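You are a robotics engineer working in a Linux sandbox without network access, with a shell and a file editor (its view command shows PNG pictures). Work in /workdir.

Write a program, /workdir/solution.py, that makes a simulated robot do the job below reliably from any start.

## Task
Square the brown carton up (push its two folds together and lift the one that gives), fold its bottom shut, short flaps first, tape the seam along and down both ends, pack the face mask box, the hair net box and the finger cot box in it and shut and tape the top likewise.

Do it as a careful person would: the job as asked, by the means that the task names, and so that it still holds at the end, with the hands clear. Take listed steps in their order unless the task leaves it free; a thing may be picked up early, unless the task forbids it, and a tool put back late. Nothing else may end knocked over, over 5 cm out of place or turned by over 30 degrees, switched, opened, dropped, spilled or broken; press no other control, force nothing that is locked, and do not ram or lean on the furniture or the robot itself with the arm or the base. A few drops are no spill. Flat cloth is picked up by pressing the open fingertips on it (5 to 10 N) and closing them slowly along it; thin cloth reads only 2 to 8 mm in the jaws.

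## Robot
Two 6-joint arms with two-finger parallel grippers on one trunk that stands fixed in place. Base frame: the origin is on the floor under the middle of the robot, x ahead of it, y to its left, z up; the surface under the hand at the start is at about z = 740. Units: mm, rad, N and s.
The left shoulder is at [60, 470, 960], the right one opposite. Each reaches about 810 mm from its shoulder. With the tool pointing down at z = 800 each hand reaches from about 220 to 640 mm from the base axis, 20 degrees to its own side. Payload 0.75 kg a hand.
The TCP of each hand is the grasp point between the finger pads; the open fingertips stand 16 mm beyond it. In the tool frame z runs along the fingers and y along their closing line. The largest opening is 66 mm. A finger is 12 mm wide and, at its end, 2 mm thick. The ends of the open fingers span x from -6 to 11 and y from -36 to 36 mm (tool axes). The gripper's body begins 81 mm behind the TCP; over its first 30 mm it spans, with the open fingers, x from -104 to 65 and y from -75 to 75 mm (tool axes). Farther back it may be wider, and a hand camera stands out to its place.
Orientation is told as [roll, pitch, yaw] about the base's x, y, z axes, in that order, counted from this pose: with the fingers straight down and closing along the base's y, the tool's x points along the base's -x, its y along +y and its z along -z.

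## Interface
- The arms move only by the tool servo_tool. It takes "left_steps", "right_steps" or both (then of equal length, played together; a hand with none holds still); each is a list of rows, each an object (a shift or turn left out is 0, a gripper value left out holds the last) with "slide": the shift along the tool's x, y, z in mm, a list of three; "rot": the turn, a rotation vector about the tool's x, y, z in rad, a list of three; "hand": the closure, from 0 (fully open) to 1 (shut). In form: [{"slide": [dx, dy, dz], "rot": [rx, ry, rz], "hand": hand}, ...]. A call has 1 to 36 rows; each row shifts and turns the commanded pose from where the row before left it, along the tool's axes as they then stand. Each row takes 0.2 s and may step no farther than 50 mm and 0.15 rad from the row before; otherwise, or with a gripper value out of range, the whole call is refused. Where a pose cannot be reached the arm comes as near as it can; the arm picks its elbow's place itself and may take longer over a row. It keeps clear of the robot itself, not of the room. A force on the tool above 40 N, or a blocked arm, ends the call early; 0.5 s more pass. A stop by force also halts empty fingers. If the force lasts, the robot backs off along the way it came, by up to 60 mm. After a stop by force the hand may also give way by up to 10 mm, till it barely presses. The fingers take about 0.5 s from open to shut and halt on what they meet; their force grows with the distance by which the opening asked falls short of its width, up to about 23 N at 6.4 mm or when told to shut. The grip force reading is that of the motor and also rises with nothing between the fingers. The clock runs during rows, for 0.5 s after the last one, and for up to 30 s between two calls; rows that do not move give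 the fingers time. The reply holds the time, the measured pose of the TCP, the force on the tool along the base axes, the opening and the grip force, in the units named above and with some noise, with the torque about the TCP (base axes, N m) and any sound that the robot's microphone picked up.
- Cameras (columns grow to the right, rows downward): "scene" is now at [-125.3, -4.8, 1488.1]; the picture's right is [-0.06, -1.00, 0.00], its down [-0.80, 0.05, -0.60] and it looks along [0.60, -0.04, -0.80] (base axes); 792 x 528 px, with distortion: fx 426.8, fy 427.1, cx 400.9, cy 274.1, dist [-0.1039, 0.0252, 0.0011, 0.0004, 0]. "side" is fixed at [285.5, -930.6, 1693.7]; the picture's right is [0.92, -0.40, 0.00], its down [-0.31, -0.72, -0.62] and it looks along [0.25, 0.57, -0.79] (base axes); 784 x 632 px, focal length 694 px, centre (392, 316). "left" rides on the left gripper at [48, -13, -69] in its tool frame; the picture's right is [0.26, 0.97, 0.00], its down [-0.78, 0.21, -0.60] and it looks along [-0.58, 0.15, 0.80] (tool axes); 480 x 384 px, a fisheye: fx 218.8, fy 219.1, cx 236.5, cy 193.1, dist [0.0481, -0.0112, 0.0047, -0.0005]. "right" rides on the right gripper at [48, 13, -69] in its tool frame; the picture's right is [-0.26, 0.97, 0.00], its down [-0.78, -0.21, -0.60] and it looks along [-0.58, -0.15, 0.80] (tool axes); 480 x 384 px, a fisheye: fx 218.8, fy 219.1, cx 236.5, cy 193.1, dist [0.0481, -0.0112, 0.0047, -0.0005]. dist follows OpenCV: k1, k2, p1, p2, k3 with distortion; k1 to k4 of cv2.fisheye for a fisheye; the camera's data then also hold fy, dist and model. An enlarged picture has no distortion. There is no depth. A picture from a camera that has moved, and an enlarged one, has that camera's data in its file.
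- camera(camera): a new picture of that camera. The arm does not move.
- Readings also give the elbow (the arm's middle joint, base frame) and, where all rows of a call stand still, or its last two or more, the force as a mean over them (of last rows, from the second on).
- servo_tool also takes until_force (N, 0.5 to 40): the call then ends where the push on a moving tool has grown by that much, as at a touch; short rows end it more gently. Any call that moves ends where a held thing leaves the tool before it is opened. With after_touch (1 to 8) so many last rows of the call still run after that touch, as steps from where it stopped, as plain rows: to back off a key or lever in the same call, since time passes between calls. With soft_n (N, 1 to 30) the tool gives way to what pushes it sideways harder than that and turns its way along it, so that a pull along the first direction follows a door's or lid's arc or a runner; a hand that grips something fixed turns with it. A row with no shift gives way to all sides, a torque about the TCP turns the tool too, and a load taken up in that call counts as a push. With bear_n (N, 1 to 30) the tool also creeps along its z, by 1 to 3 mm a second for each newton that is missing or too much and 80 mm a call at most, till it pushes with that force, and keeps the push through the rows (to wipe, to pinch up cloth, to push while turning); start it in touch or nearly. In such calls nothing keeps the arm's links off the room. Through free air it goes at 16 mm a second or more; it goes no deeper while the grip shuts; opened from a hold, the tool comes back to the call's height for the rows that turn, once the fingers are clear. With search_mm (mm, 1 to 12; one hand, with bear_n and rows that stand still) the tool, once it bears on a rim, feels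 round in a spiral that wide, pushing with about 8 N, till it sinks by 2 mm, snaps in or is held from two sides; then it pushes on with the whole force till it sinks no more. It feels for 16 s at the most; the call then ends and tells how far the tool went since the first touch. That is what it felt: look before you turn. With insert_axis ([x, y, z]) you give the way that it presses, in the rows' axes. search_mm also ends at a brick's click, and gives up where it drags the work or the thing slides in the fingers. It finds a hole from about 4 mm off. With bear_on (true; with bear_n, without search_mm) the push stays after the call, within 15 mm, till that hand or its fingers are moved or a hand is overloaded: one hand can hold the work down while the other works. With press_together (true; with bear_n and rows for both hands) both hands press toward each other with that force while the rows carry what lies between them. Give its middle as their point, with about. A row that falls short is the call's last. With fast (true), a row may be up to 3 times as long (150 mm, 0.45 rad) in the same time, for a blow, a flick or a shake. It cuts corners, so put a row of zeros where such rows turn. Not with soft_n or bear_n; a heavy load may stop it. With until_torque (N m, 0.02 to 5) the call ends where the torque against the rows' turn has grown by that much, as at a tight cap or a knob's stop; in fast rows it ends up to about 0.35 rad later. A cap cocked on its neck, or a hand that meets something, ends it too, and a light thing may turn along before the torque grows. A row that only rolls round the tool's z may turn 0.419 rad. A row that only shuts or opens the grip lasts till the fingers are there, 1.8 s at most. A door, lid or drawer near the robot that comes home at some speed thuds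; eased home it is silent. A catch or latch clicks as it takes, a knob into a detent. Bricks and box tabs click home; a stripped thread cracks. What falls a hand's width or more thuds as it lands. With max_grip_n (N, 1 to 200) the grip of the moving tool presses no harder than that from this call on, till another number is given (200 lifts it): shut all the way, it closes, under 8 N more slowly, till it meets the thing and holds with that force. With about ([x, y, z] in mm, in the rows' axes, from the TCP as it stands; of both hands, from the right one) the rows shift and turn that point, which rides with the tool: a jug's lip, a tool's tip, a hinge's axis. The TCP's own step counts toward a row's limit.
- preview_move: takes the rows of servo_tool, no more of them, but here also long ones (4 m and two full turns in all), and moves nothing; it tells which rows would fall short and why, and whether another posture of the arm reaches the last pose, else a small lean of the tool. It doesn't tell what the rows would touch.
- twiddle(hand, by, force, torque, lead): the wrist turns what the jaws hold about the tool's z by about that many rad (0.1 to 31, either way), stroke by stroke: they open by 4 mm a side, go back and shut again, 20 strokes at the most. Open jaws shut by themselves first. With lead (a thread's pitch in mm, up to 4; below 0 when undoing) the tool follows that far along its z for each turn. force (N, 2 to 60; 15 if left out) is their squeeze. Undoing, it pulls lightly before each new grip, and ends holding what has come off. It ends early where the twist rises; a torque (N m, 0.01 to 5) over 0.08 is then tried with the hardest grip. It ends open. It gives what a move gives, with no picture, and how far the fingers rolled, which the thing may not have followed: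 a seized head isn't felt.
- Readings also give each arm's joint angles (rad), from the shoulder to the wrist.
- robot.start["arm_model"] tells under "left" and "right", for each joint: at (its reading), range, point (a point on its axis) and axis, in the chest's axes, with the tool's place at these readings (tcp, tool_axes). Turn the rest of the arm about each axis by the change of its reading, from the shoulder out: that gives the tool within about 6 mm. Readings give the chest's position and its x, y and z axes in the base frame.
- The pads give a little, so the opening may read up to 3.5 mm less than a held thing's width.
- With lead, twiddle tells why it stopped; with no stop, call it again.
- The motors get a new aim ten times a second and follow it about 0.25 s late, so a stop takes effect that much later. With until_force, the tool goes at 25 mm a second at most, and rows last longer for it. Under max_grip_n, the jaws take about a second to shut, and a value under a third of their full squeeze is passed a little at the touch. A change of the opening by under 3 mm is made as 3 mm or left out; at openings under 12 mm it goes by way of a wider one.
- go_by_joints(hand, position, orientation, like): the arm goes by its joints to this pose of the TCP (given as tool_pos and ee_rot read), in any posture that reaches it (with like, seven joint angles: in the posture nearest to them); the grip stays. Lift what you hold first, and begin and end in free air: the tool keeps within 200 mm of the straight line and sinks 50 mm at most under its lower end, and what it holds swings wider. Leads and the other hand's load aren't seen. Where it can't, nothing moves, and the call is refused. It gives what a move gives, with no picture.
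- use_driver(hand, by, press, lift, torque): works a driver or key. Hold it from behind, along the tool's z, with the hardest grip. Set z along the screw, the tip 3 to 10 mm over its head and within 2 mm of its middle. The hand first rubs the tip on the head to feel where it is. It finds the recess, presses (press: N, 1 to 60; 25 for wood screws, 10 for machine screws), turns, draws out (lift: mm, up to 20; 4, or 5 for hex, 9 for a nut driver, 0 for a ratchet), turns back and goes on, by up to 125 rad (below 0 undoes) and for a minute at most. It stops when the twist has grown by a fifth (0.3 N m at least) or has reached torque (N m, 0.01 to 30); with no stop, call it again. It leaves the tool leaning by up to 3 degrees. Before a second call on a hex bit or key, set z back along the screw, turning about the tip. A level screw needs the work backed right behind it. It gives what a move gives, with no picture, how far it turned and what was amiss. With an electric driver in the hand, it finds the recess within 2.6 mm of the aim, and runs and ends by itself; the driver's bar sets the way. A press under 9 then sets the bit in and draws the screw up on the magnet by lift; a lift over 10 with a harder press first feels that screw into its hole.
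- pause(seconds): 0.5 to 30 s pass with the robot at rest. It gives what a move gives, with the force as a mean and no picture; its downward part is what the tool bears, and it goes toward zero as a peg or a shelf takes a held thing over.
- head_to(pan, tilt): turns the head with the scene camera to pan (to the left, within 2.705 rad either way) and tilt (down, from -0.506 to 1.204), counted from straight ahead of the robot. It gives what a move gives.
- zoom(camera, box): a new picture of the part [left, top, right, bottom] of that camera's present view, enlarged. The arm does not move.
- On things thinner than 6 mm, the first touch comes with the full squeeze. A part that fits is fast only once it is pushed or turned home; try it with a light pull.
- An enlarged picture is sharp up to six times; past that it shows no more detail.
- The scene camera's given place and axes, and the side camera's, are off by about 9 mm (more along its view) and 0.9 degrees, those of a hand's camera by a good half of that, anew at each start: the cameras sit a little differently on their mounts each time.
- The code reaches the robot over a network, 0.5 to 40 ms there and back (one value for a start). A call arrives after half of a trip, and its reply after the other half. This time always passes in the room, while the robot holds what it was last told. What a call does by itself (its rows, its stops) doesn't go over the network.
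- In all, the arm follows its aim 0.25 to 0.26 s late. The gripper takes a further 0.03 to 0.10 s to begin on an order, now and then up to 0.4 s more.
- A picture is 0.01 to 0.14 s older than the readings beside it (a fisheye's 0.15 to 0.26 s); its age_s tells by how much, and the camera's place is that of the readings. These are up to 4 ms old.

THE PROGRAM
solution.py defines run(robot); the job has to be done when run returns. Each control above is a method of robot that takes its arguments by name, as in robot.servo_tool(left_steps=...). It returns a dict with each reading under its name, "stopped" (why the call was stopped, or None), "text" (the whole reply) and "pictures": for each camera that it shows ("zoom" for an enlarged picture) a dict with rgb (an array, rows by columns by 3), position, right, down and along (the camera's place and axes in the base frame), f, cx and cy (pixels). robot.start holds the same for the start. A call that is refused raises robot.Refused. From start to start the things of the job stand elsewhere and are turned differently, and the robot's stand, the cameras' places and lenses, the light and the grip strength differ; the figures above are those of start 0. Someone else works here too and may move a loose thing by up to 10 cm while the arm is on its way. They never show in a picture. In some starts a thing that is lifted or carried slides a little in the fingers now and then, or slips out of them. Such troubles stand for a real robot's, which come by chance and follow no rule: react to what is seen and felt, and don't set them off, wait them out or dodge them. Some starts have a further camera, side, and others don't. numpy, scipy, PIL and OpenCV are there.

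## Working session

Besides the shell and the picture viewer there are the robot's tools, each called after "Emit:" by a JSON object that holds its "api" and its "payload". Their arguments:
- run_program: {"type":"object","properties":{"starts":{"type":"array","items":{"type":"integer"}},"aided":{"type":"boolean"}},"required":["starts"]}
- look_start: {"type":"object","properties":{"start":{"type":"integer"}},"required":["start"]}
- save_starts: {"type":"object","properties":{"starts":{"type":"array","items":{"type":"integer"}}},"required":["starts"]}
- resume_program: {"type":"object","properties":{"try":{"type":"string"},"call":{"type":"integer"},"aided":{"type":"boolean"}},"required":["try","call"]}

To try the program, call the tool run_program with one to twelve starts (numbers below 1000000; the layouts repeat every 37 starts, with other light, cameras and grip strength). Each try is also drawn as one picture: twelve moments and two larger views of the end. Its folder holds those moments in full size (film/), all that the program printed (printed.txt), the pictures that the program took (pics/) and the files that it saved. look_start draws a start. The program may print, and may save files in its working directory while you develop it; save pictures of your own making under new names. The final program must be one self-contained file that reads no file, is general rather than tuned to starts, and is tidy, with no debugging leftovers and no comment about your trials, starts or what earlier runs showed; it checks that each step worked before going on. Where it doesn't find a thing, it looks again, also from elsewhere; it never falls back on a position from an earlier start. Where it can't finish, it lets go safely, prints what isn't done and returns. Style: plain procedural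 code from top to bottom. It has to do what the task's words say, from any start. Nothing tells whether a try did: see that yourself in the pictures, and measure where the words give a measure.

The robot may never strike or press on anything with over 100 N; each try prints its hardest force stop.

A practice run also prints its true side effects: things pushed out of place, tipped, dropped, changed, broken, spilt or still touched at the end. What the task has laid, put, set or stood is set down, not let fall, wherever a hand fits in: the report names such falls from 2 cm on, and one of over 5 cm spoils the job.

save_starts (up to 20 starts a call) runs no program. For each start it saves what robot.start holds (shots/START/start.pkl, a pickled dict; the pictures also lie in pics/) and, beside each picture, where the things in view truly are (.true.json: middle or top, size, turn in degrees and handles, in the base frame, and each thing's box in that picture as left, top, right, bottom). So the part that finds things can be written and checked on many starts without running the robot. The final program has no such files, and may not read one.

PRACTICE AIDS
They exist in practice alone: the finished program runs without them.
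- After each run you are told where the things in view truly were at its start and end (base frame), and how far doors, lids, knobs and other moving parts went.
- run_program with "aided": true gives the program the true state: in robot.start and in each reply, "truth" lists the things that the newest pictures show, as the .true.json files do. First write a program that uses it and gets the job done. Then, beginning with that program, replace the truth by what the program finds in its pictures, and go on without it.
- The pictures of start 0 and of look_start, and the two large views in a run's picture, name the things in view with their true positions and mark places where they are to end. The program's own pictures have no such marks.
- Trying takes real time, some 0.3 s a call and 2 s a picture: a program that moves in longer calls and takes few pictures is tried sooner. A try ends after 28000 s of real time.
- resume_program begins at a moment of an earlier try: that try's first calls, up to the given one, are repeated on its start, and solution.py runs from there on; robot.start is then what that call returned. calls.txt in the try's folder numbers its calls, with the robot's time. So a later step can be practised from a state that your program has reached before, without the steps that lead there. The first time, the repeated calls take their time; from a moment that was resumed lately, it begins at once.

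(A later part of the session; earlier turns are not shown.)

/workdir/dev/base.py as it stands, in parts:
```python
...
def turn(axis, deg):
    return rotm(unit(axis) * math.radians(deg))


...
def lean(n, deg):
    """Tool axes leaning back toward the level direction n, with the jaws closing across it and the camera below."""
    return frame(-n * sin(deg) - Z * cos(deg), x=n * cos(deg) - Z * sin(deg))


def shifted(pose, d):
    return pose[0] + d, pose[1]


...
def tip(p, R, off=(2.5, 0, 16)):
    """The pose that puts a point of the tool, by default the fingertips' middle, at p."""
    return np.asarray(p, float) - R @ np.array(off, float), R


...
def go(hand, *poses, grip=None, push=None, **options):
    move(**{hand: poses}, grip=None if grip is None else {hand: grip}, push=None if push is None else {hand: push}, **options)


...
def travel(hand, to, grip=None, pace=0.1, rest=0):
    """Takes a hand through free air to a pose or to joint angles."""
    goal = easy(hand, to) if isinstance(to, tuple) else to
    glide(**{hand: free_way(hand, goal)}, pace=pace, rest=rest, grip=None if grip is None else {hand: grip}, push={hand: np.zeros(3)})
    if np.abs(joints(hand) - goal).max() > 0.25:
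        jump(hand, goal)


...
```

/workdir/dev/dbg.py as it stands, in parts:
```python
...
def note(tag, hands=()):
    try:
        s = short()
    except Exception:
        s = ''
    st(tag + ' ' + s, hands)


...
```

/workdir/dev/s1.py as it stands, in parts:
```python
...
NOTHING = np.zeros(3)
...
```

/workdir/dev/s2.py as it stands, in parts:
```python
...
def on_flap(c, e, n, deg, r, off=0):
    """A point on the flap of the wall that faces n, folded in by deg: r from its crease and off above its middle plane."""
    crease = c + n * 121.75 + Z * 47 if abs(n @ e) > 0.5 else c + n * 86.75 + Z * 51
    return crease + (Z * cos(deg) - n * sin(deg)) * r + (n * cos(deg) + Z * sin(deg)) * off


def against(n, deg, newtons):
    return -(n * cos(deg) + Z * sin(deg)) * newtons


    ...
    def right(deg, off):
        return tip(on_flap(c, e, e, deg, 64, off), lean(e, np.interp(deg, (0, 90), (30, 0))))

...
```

```bash
cd /workdir; cat dev/s1.py; echo ------; cat dev/s2.py; echo ------; cat dev/t1.py; echo -----; cat dev/t2.py; echo -----; cat dev/aid.py
```

```text
# ---------------------------------------------------------------- squaring up and standing

NOTHING = np.zeros(3)


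def touch_table(hand, at):
    """Lowers shut fingertips on the table; returns how much higher than reckoned they stand."""
    go(hand, shifted(at, Z * 8))
    go(hand, shifted(at, -Z * 2), step=4, rest=2, push=-Z * 4)
    p, R = pose(hand)
    return min((p + R @ vec(x, y, 16))[2] for x in (-3.5, 8.5) for y in (-2, 2)) - TABLE


def drag(c, e, c2, e2):
    """Slides the flat carton by the open fingertips of the right hand."""
    yaw = (azimuth(e2) - azimuth(e) + 180) % 360 - 180
    n = unit((vec(60, -470, 0) - (c + c2) / 2) * vec(1, 1, 0))

    def on(t, z):
        return tip(c + (c2 - c) * t + Z * z, lean(turn(Z, yaw * (t - 0.5)) @ n, 0))

    travel('right', on(0, 70), grip=66)
    go('right', on(0, 22))
    go('right', on(0, 12), step=5, rest=1, push=-Z * 8)
    go('right', on(1, 12), step=12, spin=0.06, rest=2)
    go('right', on(1, 16), rest=1, push=NOTHING)
    go('right', on(1, 70))


def square_up(c, e):
    """Pushes the folds together, lifts the right one till the tube stands square, and keeps hold of it there."""
    a, fold = np.cross(Z, e), c - e * 205

    def slant(d, deg):
        return frame(d * sin(deg) - Z * cos(deg), x=-a)

    def stop(s, z, deg=24):
        return tip(fold + e * (s - 2) + Z * z, slant(e, deg))

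    def hook(s, z):
        R = slant(-e, 10)
        return tip(fold + e * s + Z * (z + lift), R, (2.5, 33 * np.sign(R[:, 1] @ e), 16))

    def strut(deg, newtons):
        return {'left': e * (newtons * cos(deg) + 1) - Z * 2, 'right': -newtons * (e * cos(deg) + Z * sin(deg))}

    travel('right', tip(fold + e * 428 + Z * 60, slant(-e, 10)), grip=0)
    lift = touch_table('right', tip(fold + e * 428, slant(-e, 10)))
    note('touch %.1f' % lift)
    go('right', tip(fold + e * 428 + Z * 35, slant(-e, 10)), push=NOTHING)
    travel('left', stop(-12, 70), grip=0)
    move([stop(-12, 25)], [hook(420, 35)], grip={'right': 66})
    move([stop(-10, 5)], [hook(418, 15)], step=8)
    move([stop(-8, 1)], [hook(416, 11)], step=3, rest=1, push={'left': -Z * 2})
    settle('right', within=1.0)
    move([stop(0, 1)], [hook(410, 11)], step=3, rest=1)
    move([stop(0, 1)], [hook(410, 11)], rest=2, push=strut(0, 15)); note('pressed', HANDS)
    move([stop(0, 1)], [hook(410, 26)], step=4, rest=2); note('lifted', HANDS)
    last = vec(7, 0, 24)
    for deg, shift, tilt, newtons in ((20, 0, 24, 10), (35, 0, 24, 6), (60, 30, 30, 2), (75, 65, 40, 2), (93, 65, 44, 2)):
        way = np.linspace(last, (deg, shift, tilt), 4)[1:]
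        move([stop(s - 2 * (d > 35), 1.5, t) for d, s, t in way], [hook(s + 240 + 170 * cos(d), 4.5 + 170 * sin(d)) for d, s, t in way],
             step=10, push=strut(deg, newtons))
        last = way[-1]; note('arc %d' % deg)
    go('right', aim('right'), rest=1, push=strut(93, 13)['right'])
    go('left', stop(49, 3, 38), stop(37, 8, 32), stop(37, 50, 40), stop(-40, 110, 55), step=20, push=NOTHING)
    for angles, newtons in (((105,), 6), ((112, 118), 3), ((105, 94), 4)):
        go('right', *[hook(305 + 170 * cos(d), 4.5 + 170 * sin(d)) for d in angles], step=10, push=-Z * newtons - e); note('over')
    go('right', aim('right'), rest=1, push=-Z * 14)
    return fold + e * 185 + Z * 88.5


def lock_square(c, e):
    """Creases the left bottom flap of the lying tube inward, which keeps the tube from falling flat again."""
    a = np.cross(Z, e)
    S['things']['carton'] = upright(c, e, (128, 137, 90))

    def on(deg, off):
        out, swing = -e * cos(deg) - a * sin(deg), np.interp(deg, (0, 45, 90), (0, 10, 35))
        return tip(c - e * 121.75 - a * 47 + (e * sin(deg) - a * cos(deg)) * 68 + out * off + Z * 15, lean(-e * cos(swing) - a * sin(swing), 75))

    travel('left', on(0, 40))
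    go('left', on(0, 15))
    go('left', *[on(d, 4) for d in (0, 15, 30, 45)], step=15, push=(e + a) * 2.5)
    go('left', *[on(d, 4) for d in (60, 75, 90)], step=12, rest=2, push=a * 4.5); note('locked', HANDS)
    go('left', *[on(d, 10) for d in (70, 50, 25, 0)], on(0, 40), step=25, push=NOTHING)
    go('right', shifted(aim('right'), Z * 30), step=8, push=NOTHING)
    go('right', shifted(aim('right'), Z * 40 + e * 60)); note('free')


def turn_over(choices, p, e, p2, e2, height):
    """Squeezes the end walls, turns the carton in the air and sets it down. Each hand's choices give its axes along the way."""
    def hold(hand, axes, p, e, t, gap=0):
        R, d = axes(e, t), e * SIDE[hand]
        return tip(p - d * (123.5 + gap), R, (2.5 + np.clip(R[:, 0] @ d * 30, -6, 6), 0, 16))

    def play(stations, newtons=None, **options):
        way = {h: [hold(h, chosen[h], *s) for s in stations] for h in HANDS}
        move(**way, push=None if newtons is None else {h: stations[-1][1] * SIDE[h] * newtons for h in HANDS}, **options)

    up, up2 = vec(*p[:2], height), vec(*p2[:2], height)
    air = [(up + (up2 - up) * t, unit(e + (e2 - e) * t), t) for t in np.linspace(0, 1, 13)]
    chosen = {}
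    for h in HANDS:
        tried = [slack(h, [hold(h, axes, *s) for s in [(p, e, 0, 35)] + air + [(p2, e2, 1, 45)]]) for axes in choices[h]]
        k = int(np.argmax([min(t[0], 0.25) for t in tried])); print(h, k, np.round([t[0] for t in tried], 2))
        if tried[k][0] < 0.03:
            raise Failed('the %s arm cannot turn the carton here' % h)
        chosen[h] = choices[h][k]
        travel(h, tried[k][1])
    play([(p, e, 0, 12)])
    settle(*HANDS)
    play([(p, e, 0)], step=5, rest=1); note('near', HANDS)
    play([(p, e, 0)], 9, rest=2); note('pinch', HANDS)
    play(air[:1], step=15); note('up')
    for k in (1, 5, 9):
        play(air[k:k + 4], 9, step=15, spin=0.1)
    note('rolled ' + cs()[:60], HANDS)
    play([(p2 + Z * 25, e2, 1)], step=15)
    play([(p2 - Z * 2, e2, 1)], step=6, rest=1); note('low', HANDS)
    play([(p2 - Z * 2, e2, 1, 3)], 0, rest=2)
    play([(p2 + Z * 10, e2, 1, 45)], step=10); note('free')


def stand_up(c, e, skew, c2, e2):
    """Stands the lying tube on its top flaps."""
    def rolling(hand, first):
        return lambda e, t: turn(e, first - 90 * t) @ lean(-e * SIDE[hand], 90)

    choices = {'left': [rolling('left', first) for first in (90, 60)], 'right': [rolling('right', first) for first in (90, 60, 30, 0, -20)]}
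    move([aim('left')], [aim('right')], grip={'left': 60, 'right': 60})
    turn_over(choices, c + Z * 40 + e * skew * 40 / 170, e, c2 + np.cross(Z, e2) * 40, e2, 955)
------

# ---------------------------------------------------------------- shutting one end

def on_flap(c, e, n, deg, r, off=0):
    """A point on the flap of the wall that faces n, folded in by deg: r from its crease and off above its middle plane."""
    crease = c + n * 121.75 + Z * 47 if abs(n @ e) > 0.5 else c + n * 86.75 + Z * 51
    return crease + (Z * cos(deg) - n * sin(deg)) * r + (n * cos(deg) + Z * sin(deg)) * off


def against(n, deg, newtons):
    return -(n * cos(deg) + Z * sin(deg)) * newtons


def caging(c, e, h, tilt=0, opening=3.5):
    """The right hand astride the back flap, its inner fingertip h above the crease."""
    a, M = np.cross(Z, e), turn(e, tilt)
    return tip(on_flap(c, e, a, 0, 0) + e * 62 + M @ (Z * h - a * (opening / 2 - 1.75)), M @ lean(e, 0))


def fold_short_flaps(c, e, creased):
    """Folds both short flaps and leans the back flap over them. Ends with the right hand holding the back flap."""
    a = np.cross(Z, e)
    S['things']['carton'] = upright(c, e, (126, 90, 137))

    def right(deg, off):
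        return tip(on_flap(c, e, e, deg, 64, off), lean(e, np.interp(deg, (0, 90), (30, 0))))

    def left(deg, off):
        return tip(on_flap(c, e, -e, deg, 56, off) - a * 8, lean(-e, 50))

    pinch = tip(on_flap(c, e, -a, 0, 61) - e * 60, lean(-e, 40))
    travel('left', backed(pinch, 70), grip=30)
    travel('right', shifted(right(0, 40), Z * 30), grip=60)
    go('left', backed(pinch, 40))
    settle('left')
    go('left', pinch, step=10, rest=1)
    jaws('left', 0); note('pinched', ['left'])
    go('right', right(0, 15))
    go('right', *[right(d, 4) for d in np.linspace(0, 105, 8)], step=12, rest=1); note('right', ['right'])
    go('right', *[right(d, 8) for d in (85, 65, 45)], step=20)
    go('right', (vec(*right(45, 8)[0][:2], caging(c, e, 102)[0][2]), lean(e, 0)), caging(c, e, 102), grip=30)
    settle('right')
    go('right', caging(c, e, 58), step=12, rest=1)
    jaws('right', 0); note('back', ['right'])
    jaws('left', 40)
    first = creased - 10
    go('left', backed(pinch, 80), shifted(left(first, 30), Z * 40))
    go('left', left(first, 10), grip=16)
    go('left', *[left(d, 4) for d in np.linspace(creased, 92, 7)], step=12, rest=2, push=-Z * 6); note('left', ['left'])
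    go('right', caging(c, e, 58, 0, 24), grip=30, rest=2)
    go('right', caging(c, e, -6, 0, 24), step=8, rest=2, push=-Z * 4); note('cage', ['right'])
    go('right', *[caging(c, e, -6, t, 24) for t in np.linspace(7, 56, 8)], spin=0.07, rest=1, push=-Z * 6); note('tilt', ['right'])
    go('left', left(80, 8), left(80, 15), shifted(left(80, 15), Z * 20), step=10, push=NOTHING)
    go('left', shifted(left(80, 15), Z * 90 - e * 120)); note('off')


def fold_long_flaps(c, e):
    """Brings the back flap down, then the front flap. Ends with the left fingers pressing on both."""
    a = np.cross(Z, e)

    def nip(deg, out=0):
        return tip(on_flap(c, e, a, deg, 62) - e * (98 + out), frame(e, x=a * sin(deg) - Z * cos(deg)))

    def leaving(r):
        return tip(on_flap(c, e, a, 43, r, -4) + e * 62, turn(e, 36) @ lean(e, 0))

    def press(deg, off):
        return tip(on_flap(c, e, a, deg, 54, off) + e * 25, lean(a, 0))

    def front(deg, off):
        return tip(on_flap(c, e, -a, deg, 64, off) + a * 31 - e * 72, lean(-e, 50))

    travel('left', nip(43, 70), grip=44)
    go('left', nip(43, 35))
    settle('left')
    go('left', nip(43), step=10, rest=1)
    jaws('left', 0); note('nip', ['left'])
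    go('right', leaving(10), step=8, spin=0.08, push=NOTHING, grip=40)
    go('right', leaving(60), leaving(120), step=15); note('out')
    go('left', *[nip(d) for d in (50, 60, 70, 78)], spin=0.08, rest=2); note('rolled', ['left'])
    S['things']['carton'] = upright(c, e, (126, 90, 80))
    S['things']['flap'] = upright(c - a * 87 + Z * 94, e, (120, 10, 46))
    travel('right', shifted(press(80, 10), Z * 70))
    go('right', press(80, 15))
    settle('right')
    go('right', press(80, 2), step=6, rest=1, push=-Z * 5); note('on', ['right'])
    jaws('left', 10)
    go('left', nip(78, 40), step=10)
    go('right', press(90, 2), step=6, rest=1, push=-Z * 10); note('down', ['right'])
    go('left', nip(60, 80))
    travel('left', shifted(front(0, 28), Z * 30 - e * 100), grip=60)
    go('left', shifted(front(0, 28), Z * 30 - e * 75), front(0, 28))
    go('left', front(0, 6), step=10)
    for deg in (10, 30, 50, 70, 90):
        go('left', front(deg - 10, 2), front(deg, 2), step=8, rest=1, push=against(-a, deg, 6.5)); note('front %d' % deg)
    go('left', front(90, 2), rest=2, push=-Z * 16); note('straddle', ['left'])
    go('right', shifted(press(90, 2), Z * 60), step=10, push=NOTHING); note('away')
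    del S['things']['flap']
    S['things']['carton'] = upright(vec(*c[:2], TABLE), e, (126, 90, c[2] + 55 - TABLE))
------

def test(robot):
    start_aided(robot, 11)
    c, e = find_flat()
    c2, e2 = vec(380, -215, TABLE), heading(-97)
    drag(c, e, c2, e2); note('dragged')
    c, e = (c2, e2) if 'DRY' in globals() else find_flat()
    S['things']['carton'] = upright(c, e, (207, 137, 14))
    c = square_up(c, e); note('up %s' % c.round())
    lock_square(c if 'DRY' in globals() else find_tube(c, e)[0], e)
    if 'DRY' not in globals():
        c, e, skew = find_tube(c, e)
    else:
        skew = 15
    view(c, 170)
    w, e2 = vec(385, -210, 876), heading(-62)
    stand_up(c, e, skew, w, e2)
    view(w, 170)
-----

def test(robot):
    restore(robot)
    c, e, skew = find_tube(vec(380, -180, 830), heading(-68))
    fold_short_flaps(c, e, 40)
    view(c + Z * 60, 130)
    fold_long_flaps(c, e)
    view(c + Z * 60, 130)
-----

def known(name):
    return S['known'][name]


def find_flat():
    c, C, th = true_carton()
    e = unit(C[:, 0] * vec(1, 1, 0))
    c = c * vec(1, 1, 0) + Z * TABLE
    S['things']['carton'] = upright(c, e, (207, 137, 14))
    return c, e


def find_tube(c, e, *state):
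    c, C, th = true_carton()
    e2 = unit(C[:, 0] * vec(1, 1, 0))
    back = C @ vec(cos(th), sin(th), 0) * 170
    side = np.cross(Z, e) + Z
    return c, e2, (back @ e2) * np.sign(back @ side)


def find_gun():
    t = known('red tape gun')
    d = vec(*t['centre']) - t['handles'][0]
    u = heading(azimuth(d) - 10.3)
    hub = vec(*t['handles'][0][:2], 769) + u * 127.5 + np.cross(Z, u) * 27
    S['things']['gun'] = upright(hub - u * 35 - np.cross(Z, u) * 7, u, (155, 63, 26))
    return hub, u


def find_box(name):
    t = known(name + ' box')
    S['things'][name] = upright(t['centre'], heading(t['yaw']), vec(*t['size']) / 2)
    return vec(*t['centre']), heading(t['yaw'])


def find_all():
    find_flat(); find_gun()
    for name in ('face mask', 'hair net', 'finger cot'):
        find_box(name)
    t = known('order tray')
    S['things']['tray'] = upright(t['centre'], heading(t['yaw']), vec(*t['size']) / 2)
```

```bash
cd /workdir; cat dev/dbg.py; echo -----; cat tools/dry.py; echo ----; cat tools/res.py; cat mk.sh; cat tools/log.py; cat tools/sh.py; echo ----; cat dev/gun0.py
```

```text
import pickle, os
LOG = []
np.set_printoptions(suppress=True, linewidth=200)
CAL = {11: {'left': ([-2.5, 3.5, 3.8, -.6, .4, 0], [-.76, .08, -.77, 1.17, 2.25, 2.62]), 'right': ([.3, .1, -8, -.1, .2, -.1], [-.15, -.21, .19, .71, -.04, -4.69])},
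       36: {'left': ([5, -.9, -1.4, -.1, -.5, .1], [.33, .66, -.87, -.75, .37, -.86]), 'right': ([2.5, 4.1, -8.2, 0, -.4, 0], [.53, -.33, .62, -.02, -1.82, 2.93])},
       33: {'left': ([.4, 1.7, -4.4, .1, -.7, -.1], [-1.18, -.37, -.09, 3.51, .57, -.05]), 'right': ([-3, 5.2, 3.2, .6, -.2, .1], [2.34, -.94, 1.34, -5.34, -2.64, 1.6])}}


def use_cal(n):
    for h in HANDS:
        S['mount'][h], S['bias'][h] = vec(*CAL[n][h][0]), np.radians(CAL[n][h][1])
        resync(h)


def log_reply(r):
    S['n'] = S.get('n', 0) + 1
    LOG.append(({k: v for k, v in r.items() if k != 'pictures'}, None, pickle.dumps({k: v for k, v in S.items() if k not in ('robot', 'last', 'pics', 'truth')})))
    if 'truth' in r:
        S['truth'] = r['truth']
        S.setdefault('known', {}).update({t['name']: t for t in r['truth']})
    if r.get('stopped'):
        print('STOP', S['n'], r['stopped'])
    for k in r:
        if 'heard' in k or 'short' in k:
            print('[%d %s]' % (S['n'], r[k] if k == 'heard' else k))


def snap(cam, box=None):
    r = take(S['robot'].camera(camera=cam) if box is None else S['robot'].zoom(camera=cam, box=[int(v) for v in box]))
    return r['pictures'][cam if box is None else 'zoom']


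def truth(name=None):
    t = {x['name'].replace('brown carton ', ''): x for x in S.get('truth') or S['robot'].start.get('truth', [])}
    return t if name is None else t.get(name)


def angles():
    t = truth()
    return ' '.join('%s=%.0f' % (''.join(w[0] for w in n.split()[:2]), x['now']) for n, x in sorted(t.items()) if 'now' in x)


def st(tag, hands=HANDS):
    out = '%d %s' % (S.get('n', 0), tag)
    for h in hands:
        p, R = pose(h)
        out += ' | %s p%s e%s r%.1f F%s w%.0f' % (h[0], np.round(p).astype(int), np.round(p - aim(h)[0]).astype(int), np.degrees(np.linalg.norm(rotv(R @ aim(h)[1].T))), np.round(force(h)).astype(int), width(h))
    print(' '.join(out.split()).replace('[ ', '['))


def save_log():
    pickle.dump(LOG, open('log.pkl', 'wb'))


def view(c, half=170, cam='side'):
    if 'cam_' + cam not in S:
        S['cam_' + cam] = {k: v for k, v in (S['robot'].start.get('pictures', {}).get(cam) or snap(cam)).items() if k != 'rgb'}
    u = project(S['cam_' + cam], c)
    return snap(cam, [max(0, u[0] - half), max(0, u[1] - half * 0.8), min(784, u[0] + half), min(632 if cam == 'side' else 528, u[1] + half * 0.8)])


def restore(robot):
    import base64
    S.update(pickle.loads(base64.b64decode(STATE)))
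    S['robot'], S['last'] = robot, robot.start
    if 'left_tool_pos' not in robot.start:
        S['last'] = pickle.loads(base64.b64decode(LAST))


def run(robot):
    try:
        test(robot)
    except Failed as why:
        print('FAILED', why)
    finally:
        save_log()



def true_carton():
    """Centre, axes (left to right, front to back, top to bottom), shear, flap angles from the truth."""
    t = truth()
    shear = next(t[n]['now'] if n != 'back wall' else 180 - t[n]['now'] for n in ('left wall', 'right wall', 'back wall') if n in t)
    d = vec(math.cos(math.radians(shear)), math.sin(math.radians(shear)), 0)
    A, B = [], []
    for name, along, mid, half in (('front', X, -d * 85, 51), ('right', d, X * 120, 47), ('back', -X, d * 85, 51), ('left', -d, -X * 120, 47)):
        mid = mid + np.cross(along, Z) * 1.75
        if name + ' wall' in t:
            A.append(mid); B.append(t[name + ' wall']['centre'])
        for end, s in (('top', -1), ('bottom', 1)):
            if '%s %s flap' % (name, end) in t:
                A.append(mid + Z * s * half); B.append(t['%s %s flap' % (name, end)]['pivot'])
    A, B = np.array(A), np.array(B, float)
    R = Rotation.align_vectors(B - B.mean(0), A - A.mean(0))[0].as_matrix()
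    return B.mean(0) - R @ A.mean(0), R, shear


def cs():
    c, R, shear = true_carton()
    t = truth()
    f = lambda end: '/'.join('%.0f' % t['%s %s flap' % (n, end)]['now'] if '%s %s flap' % (n, end) in t else '-' for n in ('left', 'right', 'front', 'back'))
    return 'c%s yaw%.0f e_z%.2f b%s sh%.0f B%s T%s' % (c.round().astype(int), math.degrees(math.atan2(R[1, 0], R[0, 0])), R[2, 0], R[:, 2].round(2), shear, f('bottom'), f('top'))


def short():
    s = cs()
    return s[:s.index('e_z')] + s[s.index('sh'):]


def stand():
    """Centre and level axes of the standing carton, e towards the right and a away from the robot."""
    c, C, th = true_carton()
    e = unit(C[:, 0] * vec(1, 1, 0))
    e = e if e[1] < 0 else -e
    return c, e, np.cross(Z, e)


def note(tag, hands=()):
    try:
        s = short()
    except Exception:
        s = ''
    st(tag + ' ' + s, hands)


def start_aided(robot, n):
    begin(robot); use_cal(n)
    S['known'] = {t['name']: t for t in robot.start['truth']}
    if 'red tape gun' not in S['known']:
        S['known']['red tape gun'] = {'centre': [373, -550, 765], 'handles': [[279, -567, 769]]}
    for h in HANDS:
        jump(h, joints(h))
    find_all()
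-----
"""Kinematic dry run of solution.py: dry.py START | dry.py RUN CALL"""
import sys,pickle,glob,io,contextlib,os,traceback,numpy as np
from scipy.spatial.transform import Rotation
N={'DRY':1}; exec(compile(open('/workdir/solution.py').read(),'solution.py','exec'),N)
os.chdir('/tmp')
class Fake:
    Refused=ValueError
    def __init__(s):
        s.truth=[]
        if len(sys.argv)>2:
            run=glob.glob('/workdir/runs/'+sys.argv[1]+'*')[0]; n=int(run.split('start')[-1])%37
            for l in pickle.load(open(run+'/log.pkl','rb')):
                if 'left_tool_pos' in l[0]: s.start=l[0]
                if l[0].get('truth'): s.truth=l[0]['truth']
                if pickle.loads(l[2])['n']==int(sys.argv[2]): break
            s.pics=pickle.load(open(f'/workdir/shots/{n}/start.pkl','rb'))['pictures']; s.sent=dict(pickle.loads(l[2])['sent'])
        else:
            s.start=pickle.load(open(f'/workdir/shots/{int(sys.argv[1])%37}/start.pkl','rb')); s.pics=s.start['pictures']; s.sent=None
            import json
            T={}
            for f in glob.glob(f'/workdir/shots/{int(sys.argv[1])%37}/pics/*.true.json'):
                for t in json.load(open(f))['things']: T[t['name']]=t
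            s.truth=s.start['truth']=list(T.values())
        s.r={k:v for k,v in s.start.items() if k!='pictures'}; s.n=0; s.t=0; s.warned=set()
        if s.sent is None: s.sent={h:(np.array(s.r[h+'_tool_pos']),Rotation.from_euler('xyz',s.r[h+'_ee_rot']).as_matrix()@N['DOWN']) for h in N['HANDS']}
    def reply(s,**k): s.n+=1; return dict(s.r,stopped=None,truth=s.truth,**k)
    def warn(s,m):
        if (s.n,m[:12]) not in s.warned: s.warned.add((s.n,m[:12])); print('DRY call',N['S'].get('n',0)+1,m,file=sys.stderr)
    def clash(s,h,q):
        S=N['S']; q=q+S['bias'][h]+N['sag'](h,q); p,R=N['tool_at'](h,q); w=s.r[h+'_grip_width']/2
        parts={'finger':[(x,y*(w+t),z) for x,t,z in ((-3,2,16),(8,2,16),(-15,25,-35),(20,25,-35),(-26,10,-55),(30,10,-55)) for y in(-1,1)],
          'rail':[(x,y,z) for x in(-20,20) for y in(-75,0,75) for z in(-81,-106)],'bracket':[(x,y,z) for x in(-70,-112) for y in(-21,21) for z in(-100,-140)],
          'cam':[(65,y,z) for y in(-28,28) for z in(-75,-97)],'wrist':[(x,y,-200) for x in(-35,35) for y in(-35,35)]}
        for n,P in parts.items():
            P=p+np.array(P,float)@R.T
            if P[:,2].min()<(725 if n=='finger' else 742): s.warn('%s %s table %.0f'%(h[0],n,P[:,2].min()))
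            for t in s.truth:
                if t['name'].endswith(' box') and t['centre'][2]<770:
                    d=P-np.array(t['centre']); a=np.radians(t.get('yaw',t.get('turn',0))); u=d[:,0]*np.cos(a)+d[:,1]*np.sin(a); v=-d[:,0]*np.sin(a)+d[:,1]*np.cos(a)
                    if ((abs(u)<58)&(abs(v)<26)&(d[:,2]<21)).any(): s.warn('%s %s box'%(h[0],n))
    def servo_tool(s,**k):
        for h in N['HANDS']:
            rows=k.get(h+'_steps',[])
            for row in rows:
                p,R=s.sent[h]; p=p+R@np.array(row.get('slide',[0,0,0])); R=R@N['rotm'](row.get('rot',[0,0,0])); s.sent[h]=(p,R)
                q0=np.delete(s.r[h+'_joint angles'],2); q=N['arm_joints'](h,p,R,q0)
                if q is None: s.warn(h+' reach'); continue
                if (q<N['LIMITS'][:,0]).any() or (q>N['LIMITS'][:,1]).any(): s.warn(h+' limit %s'%q.round(2))
                if np.abs(q-q0).max()>.45: s.warn(h+' jump %s %s'%(q0.round(2),q.round(2)))
                s.r[h+'_joint angles']=list(np.insert(q,2,0)); s.r[h+'_tool_pos']=list(p); s.r[h+'_ee_rot']=list(Rotation.from_matrix(R@N['DOWN']).as_euler('xyz'))
                if 'hand' in row: s.r[h+'_grip_width']=66*(1-row['hand'])
                s.clash(h,q)
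        s.t+=.5+.2*max(len(k.get(h+'_steps',[])) for h in N['HANDS'])
        return s.reply()
    def go_by_joints(s,hand,position,orientation,like):
        s.sent[hand]=(np.array(position),Rotation.from_euler('xyz',orientation).as_matrix()@N['DOWN']); s.r[hand+'_joint angles']=like
        return s.servo_tool(**{hand+'_steps':[{}]})
    def camera(s,camera): return s.reply(pictures={camera:s.pics[camera]})
    def zoom(s,camera,box): return s.reply(pictures={'zoom':s.pics[camera]})
    def pause(s,**k): return s.reply()
    def head_to(s,**k): return s.reply()
f=Fake()
try:
    out=io.StringIO()
    with contextlib.redirect_stdout(out): N['run'](f)
    [print(l) for l in out.getvalue().splitlines() if l.startswith(('FAILED','left','right','#'))]
    print('dry ok',f.n,'calls %.0f s'%f.t)
except Exception: print(''.join(traceback.format_exc().splitlines(True)[-9:])[-900:])
----
import sys,pickle,base64,subprocess,glob
run,call=sys.argv[1],int(sys.argv[2])
run=glob.glob('/workdir/runs/'+run+'*')[0]
L=pickle.load(open(run+'/log.pkl','rb'))
st=None
for i,l in enumerate(L):
    s=pickle.loads(l[2]) if len(l)>2 else {'aim':l[1],'n':i+1}
    if 'left_tool_pos' in l[0]: last=l[0]
    if s['n']==call: st=s; break
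subprocess.run(['/workdir/mk.sh']+sys.argv[3:])
open('/workdir/solution.py','a').write('\nSTATE = %r\nLAST = %r\n'%(base64.b64encode(pickle.dumps(st)),base64.b64encode(pickle.dumps(last))))
print(run.split('/')[-1],call)
subprocess.run(['python3','/workdir/tools/dry.py',sys.argv[1],sys.argv[2]])
#!/bin/bash
cd /workdir; cat dev/base.py dev/dbg.py "$@" > solution.py; python3 -m py_compile solution.py
"""log.py RUN [first] : per call time, forces, carton angles"""
import sys,pickle,glob,numpy as np
run=glob.glob('/workdir/runs/'+sys.argv[1]+'*')[0]; first=int(sys.argv[2]) if len(sys.argv)>2 else 0; last=int(sys.argv[3]) if len(sys.argv)>3 else 9999
for l in pickle.load(open(run+'/log.pkl','rb')):
    r=l[0]; n=pickle.loads(l[2])['n']
    if not first<=n<=last or 'left_tool_pos' not in r: continue
    t={x['name'].replace('brown carton ',''):x for x in r.get('truth',[])}
    f=lambda end:'/'.join('%.0f'%t['%s %s flap'%(k,end)]['now'] if '%s %s flap'%(k,end) in t else '-' for k in('left','right','front','back'))
    i=lambda v:','.join('%.0f'%x for x in v)
    print(n,r.get('t'),'L',i(r['left_tool_pos']),'F',i(r['left_wrist_force']),'R',i(r['right_tool_pos']),'F',i(r['right_wrist_force']),'sh',t.get('left wall',t.get('right wall',{})).get('now'),'B',f('bottom'),'T',f('top'))
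import glob,cv2,sys
exec(open('/workdir/tools/mont.py').read().split("if __name__")[0])
run,cols,w=sys.argv[1],int(sys.argv[2]),int(sys.argv[3])
fs=[f for f in sorted(glob.glob(f'/workdir/runs/{run}*/pics/*.png')) if not f.split('/')[-1].startswith('000') and (len(sys.argv)<5 or any(k in f.split('/')[-1] for k in sys.argv[4:]))]
ims=[cv2.imread(x) for x in fs]
mont([cv2.resize(i,(w,int(w*i.shape[0]/i.shape[1])),interpolation=cv2.INTER_AREA) for i in ims],cols,1,'/workdir/view/m.png',[f.split('/')[-1] for f in fs]); print(len(fs))
----
ROLLER = vec(105, -57, 0)


def gunframe(t, a):
    a = math.radians(a)
    u = -Z * math.cos(a) + t * math.sin(a)
    w = np.cross(Z, t)
    return np.column_stack([u, np.cross(w, u), w])


def held(roller, G):
    return roller + G @ (S['PG'] - ROLLER), G @ S['RG']


def roller():
    p, R = pose('right')
    return (p + R @ S['RG'].T @ (ROLLER - S['PG'])).round().astype(int).tolist()


def in_hand(update=False):
    t = truth('red tape gun')
    if not t:
        return None
    p, R = pose('right')
    G = R @ S['RG'].T
    c, h = G.T @ (vec(*t['centre']) - p) + S['PG'], G.T @ (vec(*t['handles'][0]) - p) + S['PG']
    d = c - h
    pitch, yaw = math.degrees(math.atan2(-d[2], math.hypot(d[0], d[1]))), math.degrees(math.atan2(d[1], d[0])) - 10.3
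    if update and not ('DRY' in globals() and S['robot'].n):
        M = turn(Y, pitch)
        S['PG'] = vec(-127.5, -27, 0) + M.T @ (S['PG'] - h)
        S['RG'] = M.T @ S['RG']
    return 'slip', (h - vec(-127.5, -27, 0)).round().tolist(), round(pitch), round(yaw)
```

Emit:
{"api": "resume_program", "payload": {"try": "runs/061_start11", "call": 59, "aided": true}}

```text
start 11: the program ran to its end; ended at 138 s after 26 calls; force stops 1, the hardest at 50 N; side effects: carton back is still touched; carton left bottom is still touched; carton right bottom is still touched; carton back bottom is still touched; picture: runs/062_start11/film.png
truly, at the start (base frame, mm): brown carton middle [353.0, -135.0, 742.0], turned -90.0 degrees; face mask box middle [528.0, 151.0, 765.0], turned -90.0 degrees; brown carton inside top [308.0, -135.0, 828.0], turned -90.0 degrees; hair net box middle [440.0, 151.0, 763.0], turned -90.0 degrees; finger cot box middle [354.0, 151.0, 761.0], turned -90.0 degrees; order tray middle [440.0, 151.0, 745.0], turned -90.0 degrees; brown carton back wall middle [353.0, -305.0, 752.0], turned to 178.0 degrees (shut 90.0, open 0.0); brown carton left wall middle [353.0, -100.0, 749.0], turned to 2.0 degrees (shut 90.0, open 0.0); brown carton back top flap middle [447.0, -305.0, 752.0], turned to 0.0 degrees (shut 90.0, open 0.0); brown carton back bottom flap middle [259.0, -305.0, 752.0], turned to 0.0 degrees (shut 90.0, open 0.0); brown carton right wall middle [353.0, -340.0, 745.0], turned to 2.0 degrees (shut 90.0, open 0.0); brown carton front top flap middle [447.0, -135.0, 742.0], turned to 0.0 degrees (shut 90.0, open 0.0); brown carton front bottom flap middle [259.0, -135.0, 742.0], turned to 0.0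 degrees (shut 90.0, open 0.0); brown carton left top flap middle [443.0, -100.0, 749.0], turned to 0.0 degrees (shut 90.0, open 0.0); brown carton left bottom flap middle [263.0, -100.0, 749.0], turned to 0.0 degrees (shut 90.0, open 0.0); brown carton right top flap middle [443.0, -340.0, 745.0], turned to -0.0 degrees (shut 90.0, open 0.0)
truly, at the end (base frame, mm): brown carton middle [297.0, -243.0, 876.0], turned -68.0 degrees; face mask box middle [528.0, 151.0, 765.0], turned -90.0 degrees; brown carton inside top [375.0, -212.0, 926.0], turned -68.0 degrees; hair net box middle [440.0, 151.0, 763.0], turned -90.0 degrees; finger cot box middle [354.0, 151.0, 761.0], turned -90.0 degrees; brown carton left bottom flap middle [346.0, -133.0, 918.0], turned to 104.2 degrees (shut 90.0, open 0.0); brown carton back bottom flap middle [448.0, -175.0, 980.0], turned to 3.5 degrees (shut 90.0, open 0.0); brown carton left wall middle [331.0, -94.0, 881.0], turned to 92.2 degrees (shut 90.0, open 0.0); brown carton back wall middle [455.0, -172.0, 886.0], turned to 87.8 degrees (shut 90.0, open 0.0); brown carton right bottom flap middle [410.0, -307.0, 968.0], turned to 23.0 degrees (shut 90.0, open 0.0); brown carton front bottom flap middle [291.0, -245.0, 970.0], turned to -1.3 degrees (shut 90.0, open 0.0); brown carton right wall middle [422.0, -321.0, 881.0], turned to 92.2 degrees (shut 90.0, open 0.0); brown carton left top flap middle [336.0, -92.0, 792.0], turned to 0.0 degrees (shut 90.0, open 0.0); brown carton back top flap middle [460.0, -171.0, 793.0], turned to 1.2 degrees (shut 90.0, open 0.0); brown carton front top flap middle [301.0, -241.0, 783.0], turned to -1.7 degrees (shut 90.0, open 0.0); brown carton right top flap middle [426.0, -319.0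, 792.0], turned to -0.0 degrees (shut 90.0, open 0.0)
truly, parts that move: brown carton back wall turns from 90 (shut) to 0 (open) degrees: 178 at the start, 76.9 to 178 on the way, 87.8 at the end; brown carton left wall turns from 90 (shut) to 0 (open) degrees: 2 at the start, 2 to 103.1 on the way, 92.2 at the end; brown carton back top flap turns from 90 (shut) to 0 (open) degrees: 0 at the start, -0.2 to 1.2 on the way, 1.2 at the end; brown carton back bottom flap turns from 90 (shut) to 0 (open) degrees: 0 at the start, -8.4 to 3.5 on the way, 3.5 at the end; brown carton right wall turns from 90 (shut) to 0 (open) degrees: 2 at the start, 2 to 103.1 on the way, 92.2 at the end; brown carton front top flap turns from 90 (shut) to 0 (open) degrees: 0 at the start, -1.7 to 2.2 on the way, -1.7 at the end; brown carton front bottom flap turns from 90 (shut) to 0 (open) degrees: 0 at the start, -5.1 to 0 on the way, -1.3 at the end; brown carton left top flap turns from 90 (shut) to 0 (open) degrees: 0 at the start, 0 to 0 on the way, 0 at the end
68 pinched c[383 -209 876] yaw-66 sh86 B39/-0/-0/0 T0/-0/0/0 | l p[274 -183 1005] e[-1 -2 3] r0.7 F[1 -8 5] w2
70 right c[366 -186 876] yaw-66 sh103 B39/29/-5/-8 T0/-0/2/-0 | r p[433 -294 949] e[29 -33 23] r5.0 F[11 -12 26] w59
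78 back c[382 -208 876] yaw-66 sh86 B38/12/-0/-1 T0/-0/1/1 | r p[487 -228 998] e[1 0 -3] r0.2 F[7 5 1] w3
82 left c[385 -210 876] yaw-67 sh88 B98/12/-2/-0 T0/-0/1/1 | l p[346 -140 937] e[2 2 -1] r0.2 F[0 -1 5] w16
84 cage c[385 -210 876] yaw-67 sh88 B100/12/-2/-1 T0/-0/1/1 | r p[478 -234 940] e[2 -1 3] r0.7 F[1 -1 9] w30
STOP 85 stopped in row 16 (right hand): the force on the tool passed its limit at 50 N (the readings are from after the stop); the commanded pose is now the measured one
FAILED a move was stopped: stopped in row 16 (right hand): the force on the tool passed its limit at 50 N (the readings are from after the stop); the commanded pose is now the measured one
```

View /workdir/runs/062_start11/film.png

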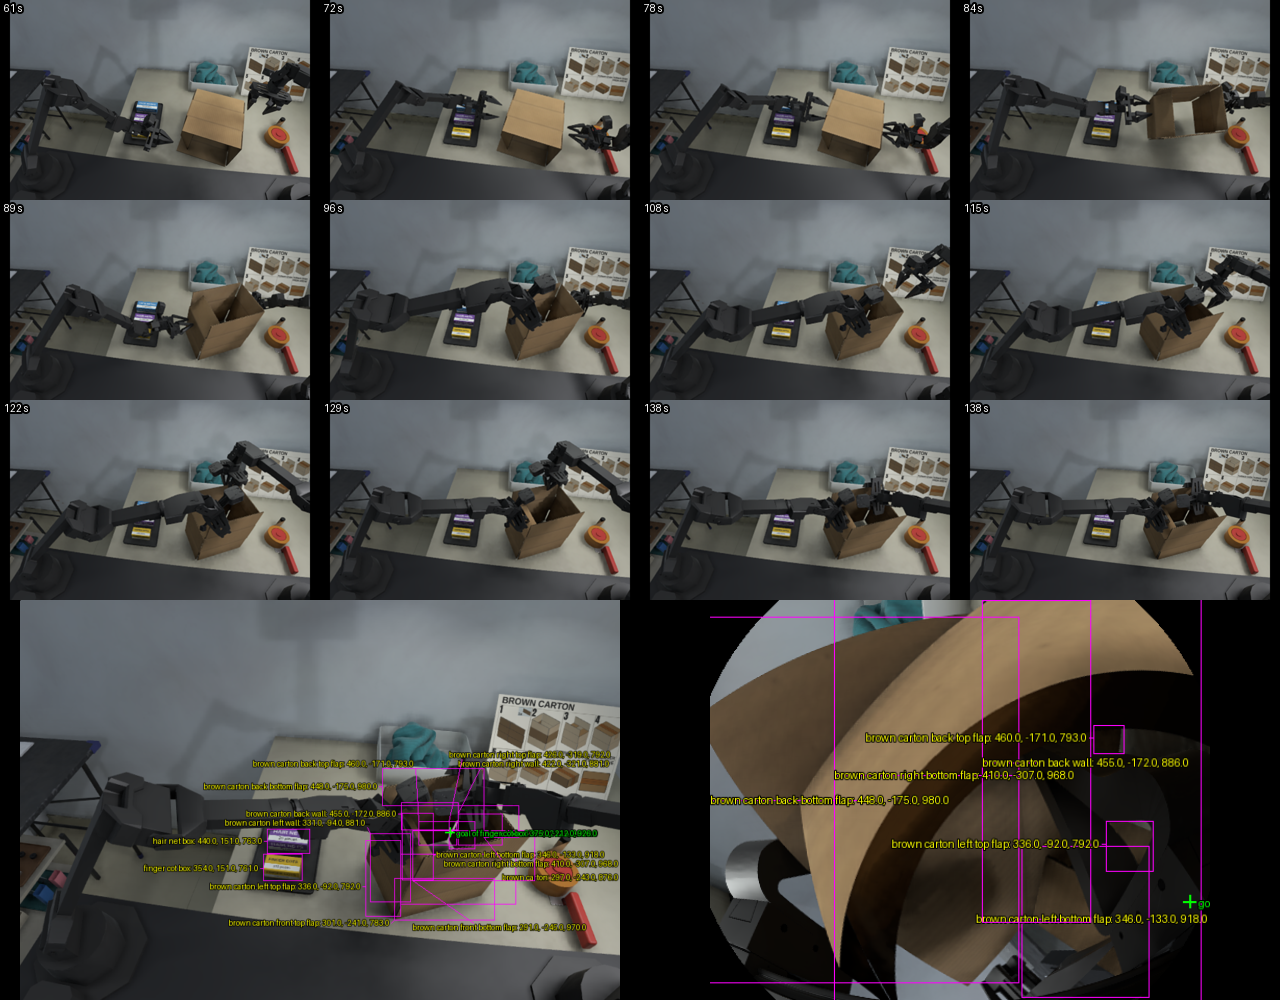

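```bash
cd /workdir; python3 tools/log.py 062 60 90; cat dev/e20.py; cat dev/e17.py | head -50
```

```text
60 96.3 L 251,-144,1058 F -3,9,-4 R 493,-364,884 F -4,1,1 sh 85.8 B 39/-0/-0/0 T -/-0/0/0
61 101.8 L 252,-145,1060 F -2,5,-1 R 452,-365,1029 F 7,1,2 sh 85.8 B 39/-0/-0/0 T 0/-0/0/0
62 102.6 L 258,-161,1036 F -3,9,-4 R 452,-365,1029 F 8,-0,2 sh 85.8 B 39/-0/-0/0 T 0/-0/0/0
63 103.5 L 261,-165,1034 F -2,6,-1 R 452,-365,1029 F 7,1,1 sh 85.8 B 39/-0/-0/0 T 0/-0/0/0
64 104.5 L 262,-165,1034 F 0,-2,2 R 452,-365,1029 F 7,1,1 sh 85.8 B 39/-0/-0/0 T 0/-0/0/0
65 105.4 L 263,-164,1033 F 1,-0,-0 R 452,-365,1029 F 6,1,0 sh 85.8 B 39/-0/-0/0 T 0/-0/0/0
66 106.3 L 262,-163,1031 F 2,-5,2 R 452,-365,1029 F 6,0,1 sh 85.8 B 39/-0/-0/0 T 0/-0/0/0
67 107.9 L 269,-188,1006 F -3,11,-2 R 451,-365,1029 F 6,1,1 sh 85.8 B 39/-0/-0/0 T 0/-0/0/0
68 108.8 L 269,-189,1006 F 1,-8,5 R 451,-365,1029 F 6,1,1 sh 86.0 B 39/-0/-0/0 T 0/-0/0/0
69 109.7 L 269,-189,1006 F 2,-7,5 R 442,-342,1000 F 7,0,1 sh 86.0 B 39/-0/-0/0 T 0/-0/0/0
70 113.5 L 260,-191,1005 F -3,-2,5 R 434,-294,949 F 11,-12,26 sh 103.1 B 39/29/-5/-8 T 0/-0/2/-0
71 115.2 L 265,-189,1006 F -0,-3,3 R 419,-291,987 F 0,-1,-2 sh 96.7 B 38/29/-1/-3 T 0/-0/1/0
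72 117.1 L 268,-189,1006 F 1,-4,3 R 488,-231,1046 F -7,-5,-3 sh 86.2 B 38/12/-0/-1 T 0/-0/1/0
73 118.0 L 268,-189,1005 F 0,-3,3 R 489,-229,1046 F 3,2,2 sh 86.2 B 38/12/-0/-1 T 0/-0/1/0
74 118.9 L 268,-189,1005 F 1,-3,3 R 487,-229,1042 F 2,2,1 sh 86.3 B 38/12/-0/-1 T 0/-0/1/0
75 119.9 L 269,-189,1005 F -0,-4,3 R 485,-230,1042 F -3,-2,-2 sh 86.3 B 38/12/-0/-1 T 0/-0/1/0
76 120.8 L 269,-189,1005 F 0,-3,3 R 487,-229,1043 F 3,1,-0 sh 86.3 B 38/12/-0/-1 T 0/-0/1/0
77 122.3 L 269,-189,1005 F 0,-3,3 R 488,-229,998 F 8,4,2 sh 86.3 B 38/12/-0/-1 T 0/-0/1/0
78 123.3 L 270,-188,1005 F 0,-2,2 R 488,-229,998 F 7,5,1 sh 86.2 B 38/12/-0/-1 T 0/-0/1/1
79 124.2 L 269,-187,1004 F -2,8,-2 R 488,-229,998 F 8,3,2 sh 85.8 B 38/12/-0/-1 T 0/-0/1/1
80 126.0 L 319,-99,1034 F 3,-8,0 R 488,-229,998 F 6,3,2 sh 83.8 B 38/12/-2/-0 T 0/-0/1/1
81 126.9 L 325,-112,994 F -0,0,2 R 488,-229,998 F 6,4,1 sh 83.8 B 38/12/-2/-0 T 0/-0/1/1
82 129.4 L 340,-145,937 F 0,-1,5 R 488,-230,998 F 5,3,0 sh 87.7 B 98/12/-2/-0 T 0/-0/1/1
83 130.6 L 340,-146,936 F 1,-1,5 R 480,-234,997 F 8,4,0 sh 87.7 B 100/12/-2/-0 T 0/-0/1/1
84 133.3 L 340,-145,936 F -1,0,5 R 479,-234,940 F 1,-1,9 sh 87.7 B 100/12/-2/-1 T 0/-0/1/1
85 137.9 L 339,-147,936 F 0,-2,3 R 478,-223,966 F -3,0,11 sh 92.2 B 104/23/-1/4 T 0/-0/-2/1

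def test(robot):
    restore(robot)
    c, C, th = true_carton()
    e = unit(C[:, 0] * vec(1, 1, 0)); a = np.cross(Z, e)
    pl, Rl = aim('left'); pr, Rr = aim('right')
    move([(pl - e * 100 + Z * 150, Rl)], [(pr + Z * 200, Rr)])
    F = c - (e * cos(th) + a * sin(th)) * 85 - a * 1.75
    c = F + a * 86.75
    RL = frame(e * cos(50) - Z * sin(50), x=-Z)
    gl = lambda back: tip(F - e * 35 + Z * 112 - RL[:, 2] * back - a * 2.5, RL)
    def on(k, phi, off=6, up=0, side=0):
        g, r = (np.interp(phi, (0, 90), (30, 0)), 64) if k > 0 else (45, np.interp(phi, (45, 90), (62, 52)))
        d, n = Z * cos(phi) - k * e * sin(phi), k * e * cos(phi) + Z * sin(phi)
        return tip(c + e * 121.75 * k + Z * (47 + up) + d * r + n * off + a * side, frame(-k * e * sin(g) - Z * cos(g), x=k * e))
    glide([easy('left', gl(70))], [easy('right', on(1, 0, 40, up=50))], grip={'right': 60, 'left': 30})
    go('left', gl(30)); settle('left'); go('left', gl(0), step=10, rest=1); jaws('left', 0); print('grip', short())
    go('right', on(1, 0, 20))
    go('right', *[on(1, f, 4) for f in np.linspace(0, 105, 8)], step=12, rest=1); st('fold ' + short(), ['right'])
    go('right', *[on(1, f, 8) for f in (85, 65, 45)], step=20); print('free', short())
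    RR = frame(-Z, x=e)
    def cage(h, tilt=0, opening=3.5):
        M = turn(e, tilt)
        return tip(c + a * 86.75 + Z * 51 + e * 62 + M @ (Z * h - a * (opening / 2 - 1.75)), M @ RR)
    go('right', (on(1, 45, 8)[0] * vec(1, 1, 0) + Z * cage(105)[0][2], RR), cage(105), grip=30); settle('right')
    go('right', cage(58), step=12, rest=1); jaws('right', 0); st('grip ' + short(), ['right'])
    jaws('left', 40); go('left', gl(80)); go('left', on(-1, 30, 30, up=40), on(-1, 30, 8), grip=60)
    go('left', *[on(-1, f, 4, side=-8) for f in np.linspace(40, 92, 6)], step=12, rest=2, push=-Z * 4); st('left ' + short(), ['left'])
    go('right', cage(58, 0, 24), grip=30, rest=2)
    go('right', cage(-6, 0, 24), step=8, rest=2, push=-Z * 4); st('cage ' + short(), ['right'])
    for t in (16, 32, 48):
        go('right', cage(-6, t - 8, 24), cage(-6, t, 24), spin=0.07, rest=1, push=-Z * 6); st('t%d %s' % (t, short()), ['right'])
    view(c + Z * 80, 130)

def test(robot):
    restore(robot)
    c, C, th = true_carton()
    e = unit(C[:, 0] * vec(1, 1, 0)); a = np.cross(Z, e)
    pl, Rl = aim('left'); pr, Rr = aim('right')
    move([(pl - e * 100 + Z * 150, Rl)], [(pr + Z * 200, Rr)])
    F = c - (e * cos(th) + a * sin(th)) * 85 - a * 1.75
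    RL = frame(e * cos(50) - Z * sin(50), x=-Z)
    g = lambda back: tip(F - e * 35 + Z * 112 - RL[:, 2] * back - a * 2.5, RL)
    def on(phi, off=5, r=60, up=0):
        H = F + a * 86.75 + e * 121.75 + Z * 47
        g = np.interp(phi, (0, 90, 135), (35, 15, 5))
        d, n = Z * cos(phi) - e * sin(phi), e * cos(phi) + Z * sin(phi)
        return tip(H + d * r + n * off + Z * up, frame(-e * sin(g) - Z * cos(g), x=e))
    glide([easy('left', g(70))], [easy('right', on(0, 40, up=50))], grip={'right': 60, 'left': 30})
    go('left', g(30)); settle('left'); go('left', g(0), step=10, rest=1); jaws('left', 0); st('grip ' + cs(), ['left'])
    go('right', on(0, 20)); f0 = 0
    for top, wait in ((60, 0), (90, 0), (90, 25), (115, 0), (135, 0), (135, 25)):
        go('right', *[on(f) for f in np.linspace(f0, top, 7)], step=12, rest=2); st('f%d %s' % (top, cs()[cs().index('sh'):]), ['right'])
        if wait:
            take(robot.pause(seconds=wait))
        f0 = 20
        go('right', *[on(f, 8) for f in np.linspace(top, f0, 7)[1:]], step=20, rest=2); print('free', cs())
    take(robot.pause(seconds=20)); print('wait', cs())
    view(c + Z * 47, 150)
```

```bash
cd /workdir; python3 - <<'E'
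s=open('dev/s2.py').read()
s=s.replace("""        return tip(on_flap(c, e, e, deg, 64, off), lean(e, np.interp(deg, (0, 90), (30, 0))))
""","""        return tip(on_flap(c, e, e, deg, np.interp(deg, (0, 45), (62, 70)), off) - a * 52, turn(e, -22) @ lean(e, np.interp(deg, (0, 90), (30, 0))))
""")
s=s.replace("travel('right', shifted(right(0, 40), Z * 30), grip=60)","travel('right', shifted(right(0, 40), Z * 30), grip=0)")
s=s.replace("""    go('right', *[right(d, 4) for d in np.linspace(0, 105, 8)], step=12, rest=1); note('right', ['right'])
""","""    for deg in (20, 50, 80, 108):
        go('right', right(max(0, deg - 20), 5), right(deg - 10, 5), right(deg, 5), step=12, push=against(e, deg, 3.5)); note('right %d' % deg, ['right'])
""")
s=s.replace("go('right', *[right(d, 8) for d in (85, 65, 45)], step=20)","go('right', *[right(d, 8) for d in (85, 65, 45)], step=20, push=NOTHING)")
open('dev/s2.py','w').write(s)
E
python3 tools/res.py 061 59 dev/aid.py dev/s1.py dev/s2.py dev/t2.py
```

```text
dry ok 54 calls 84 s
061_start11 59DRY call 83 right jump [ 0.57  0.12  2.11 -0.73  0.17 -0.67] [ 0.57  0.12  2.15 -1.4   0.12  0.  ]
DRY call 92 right jump [ 0.58  0.14  2.23 -2.53  0.23  1.14] [ 0.57  0.11  2.17 -2.02  0.14  0.62]
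```

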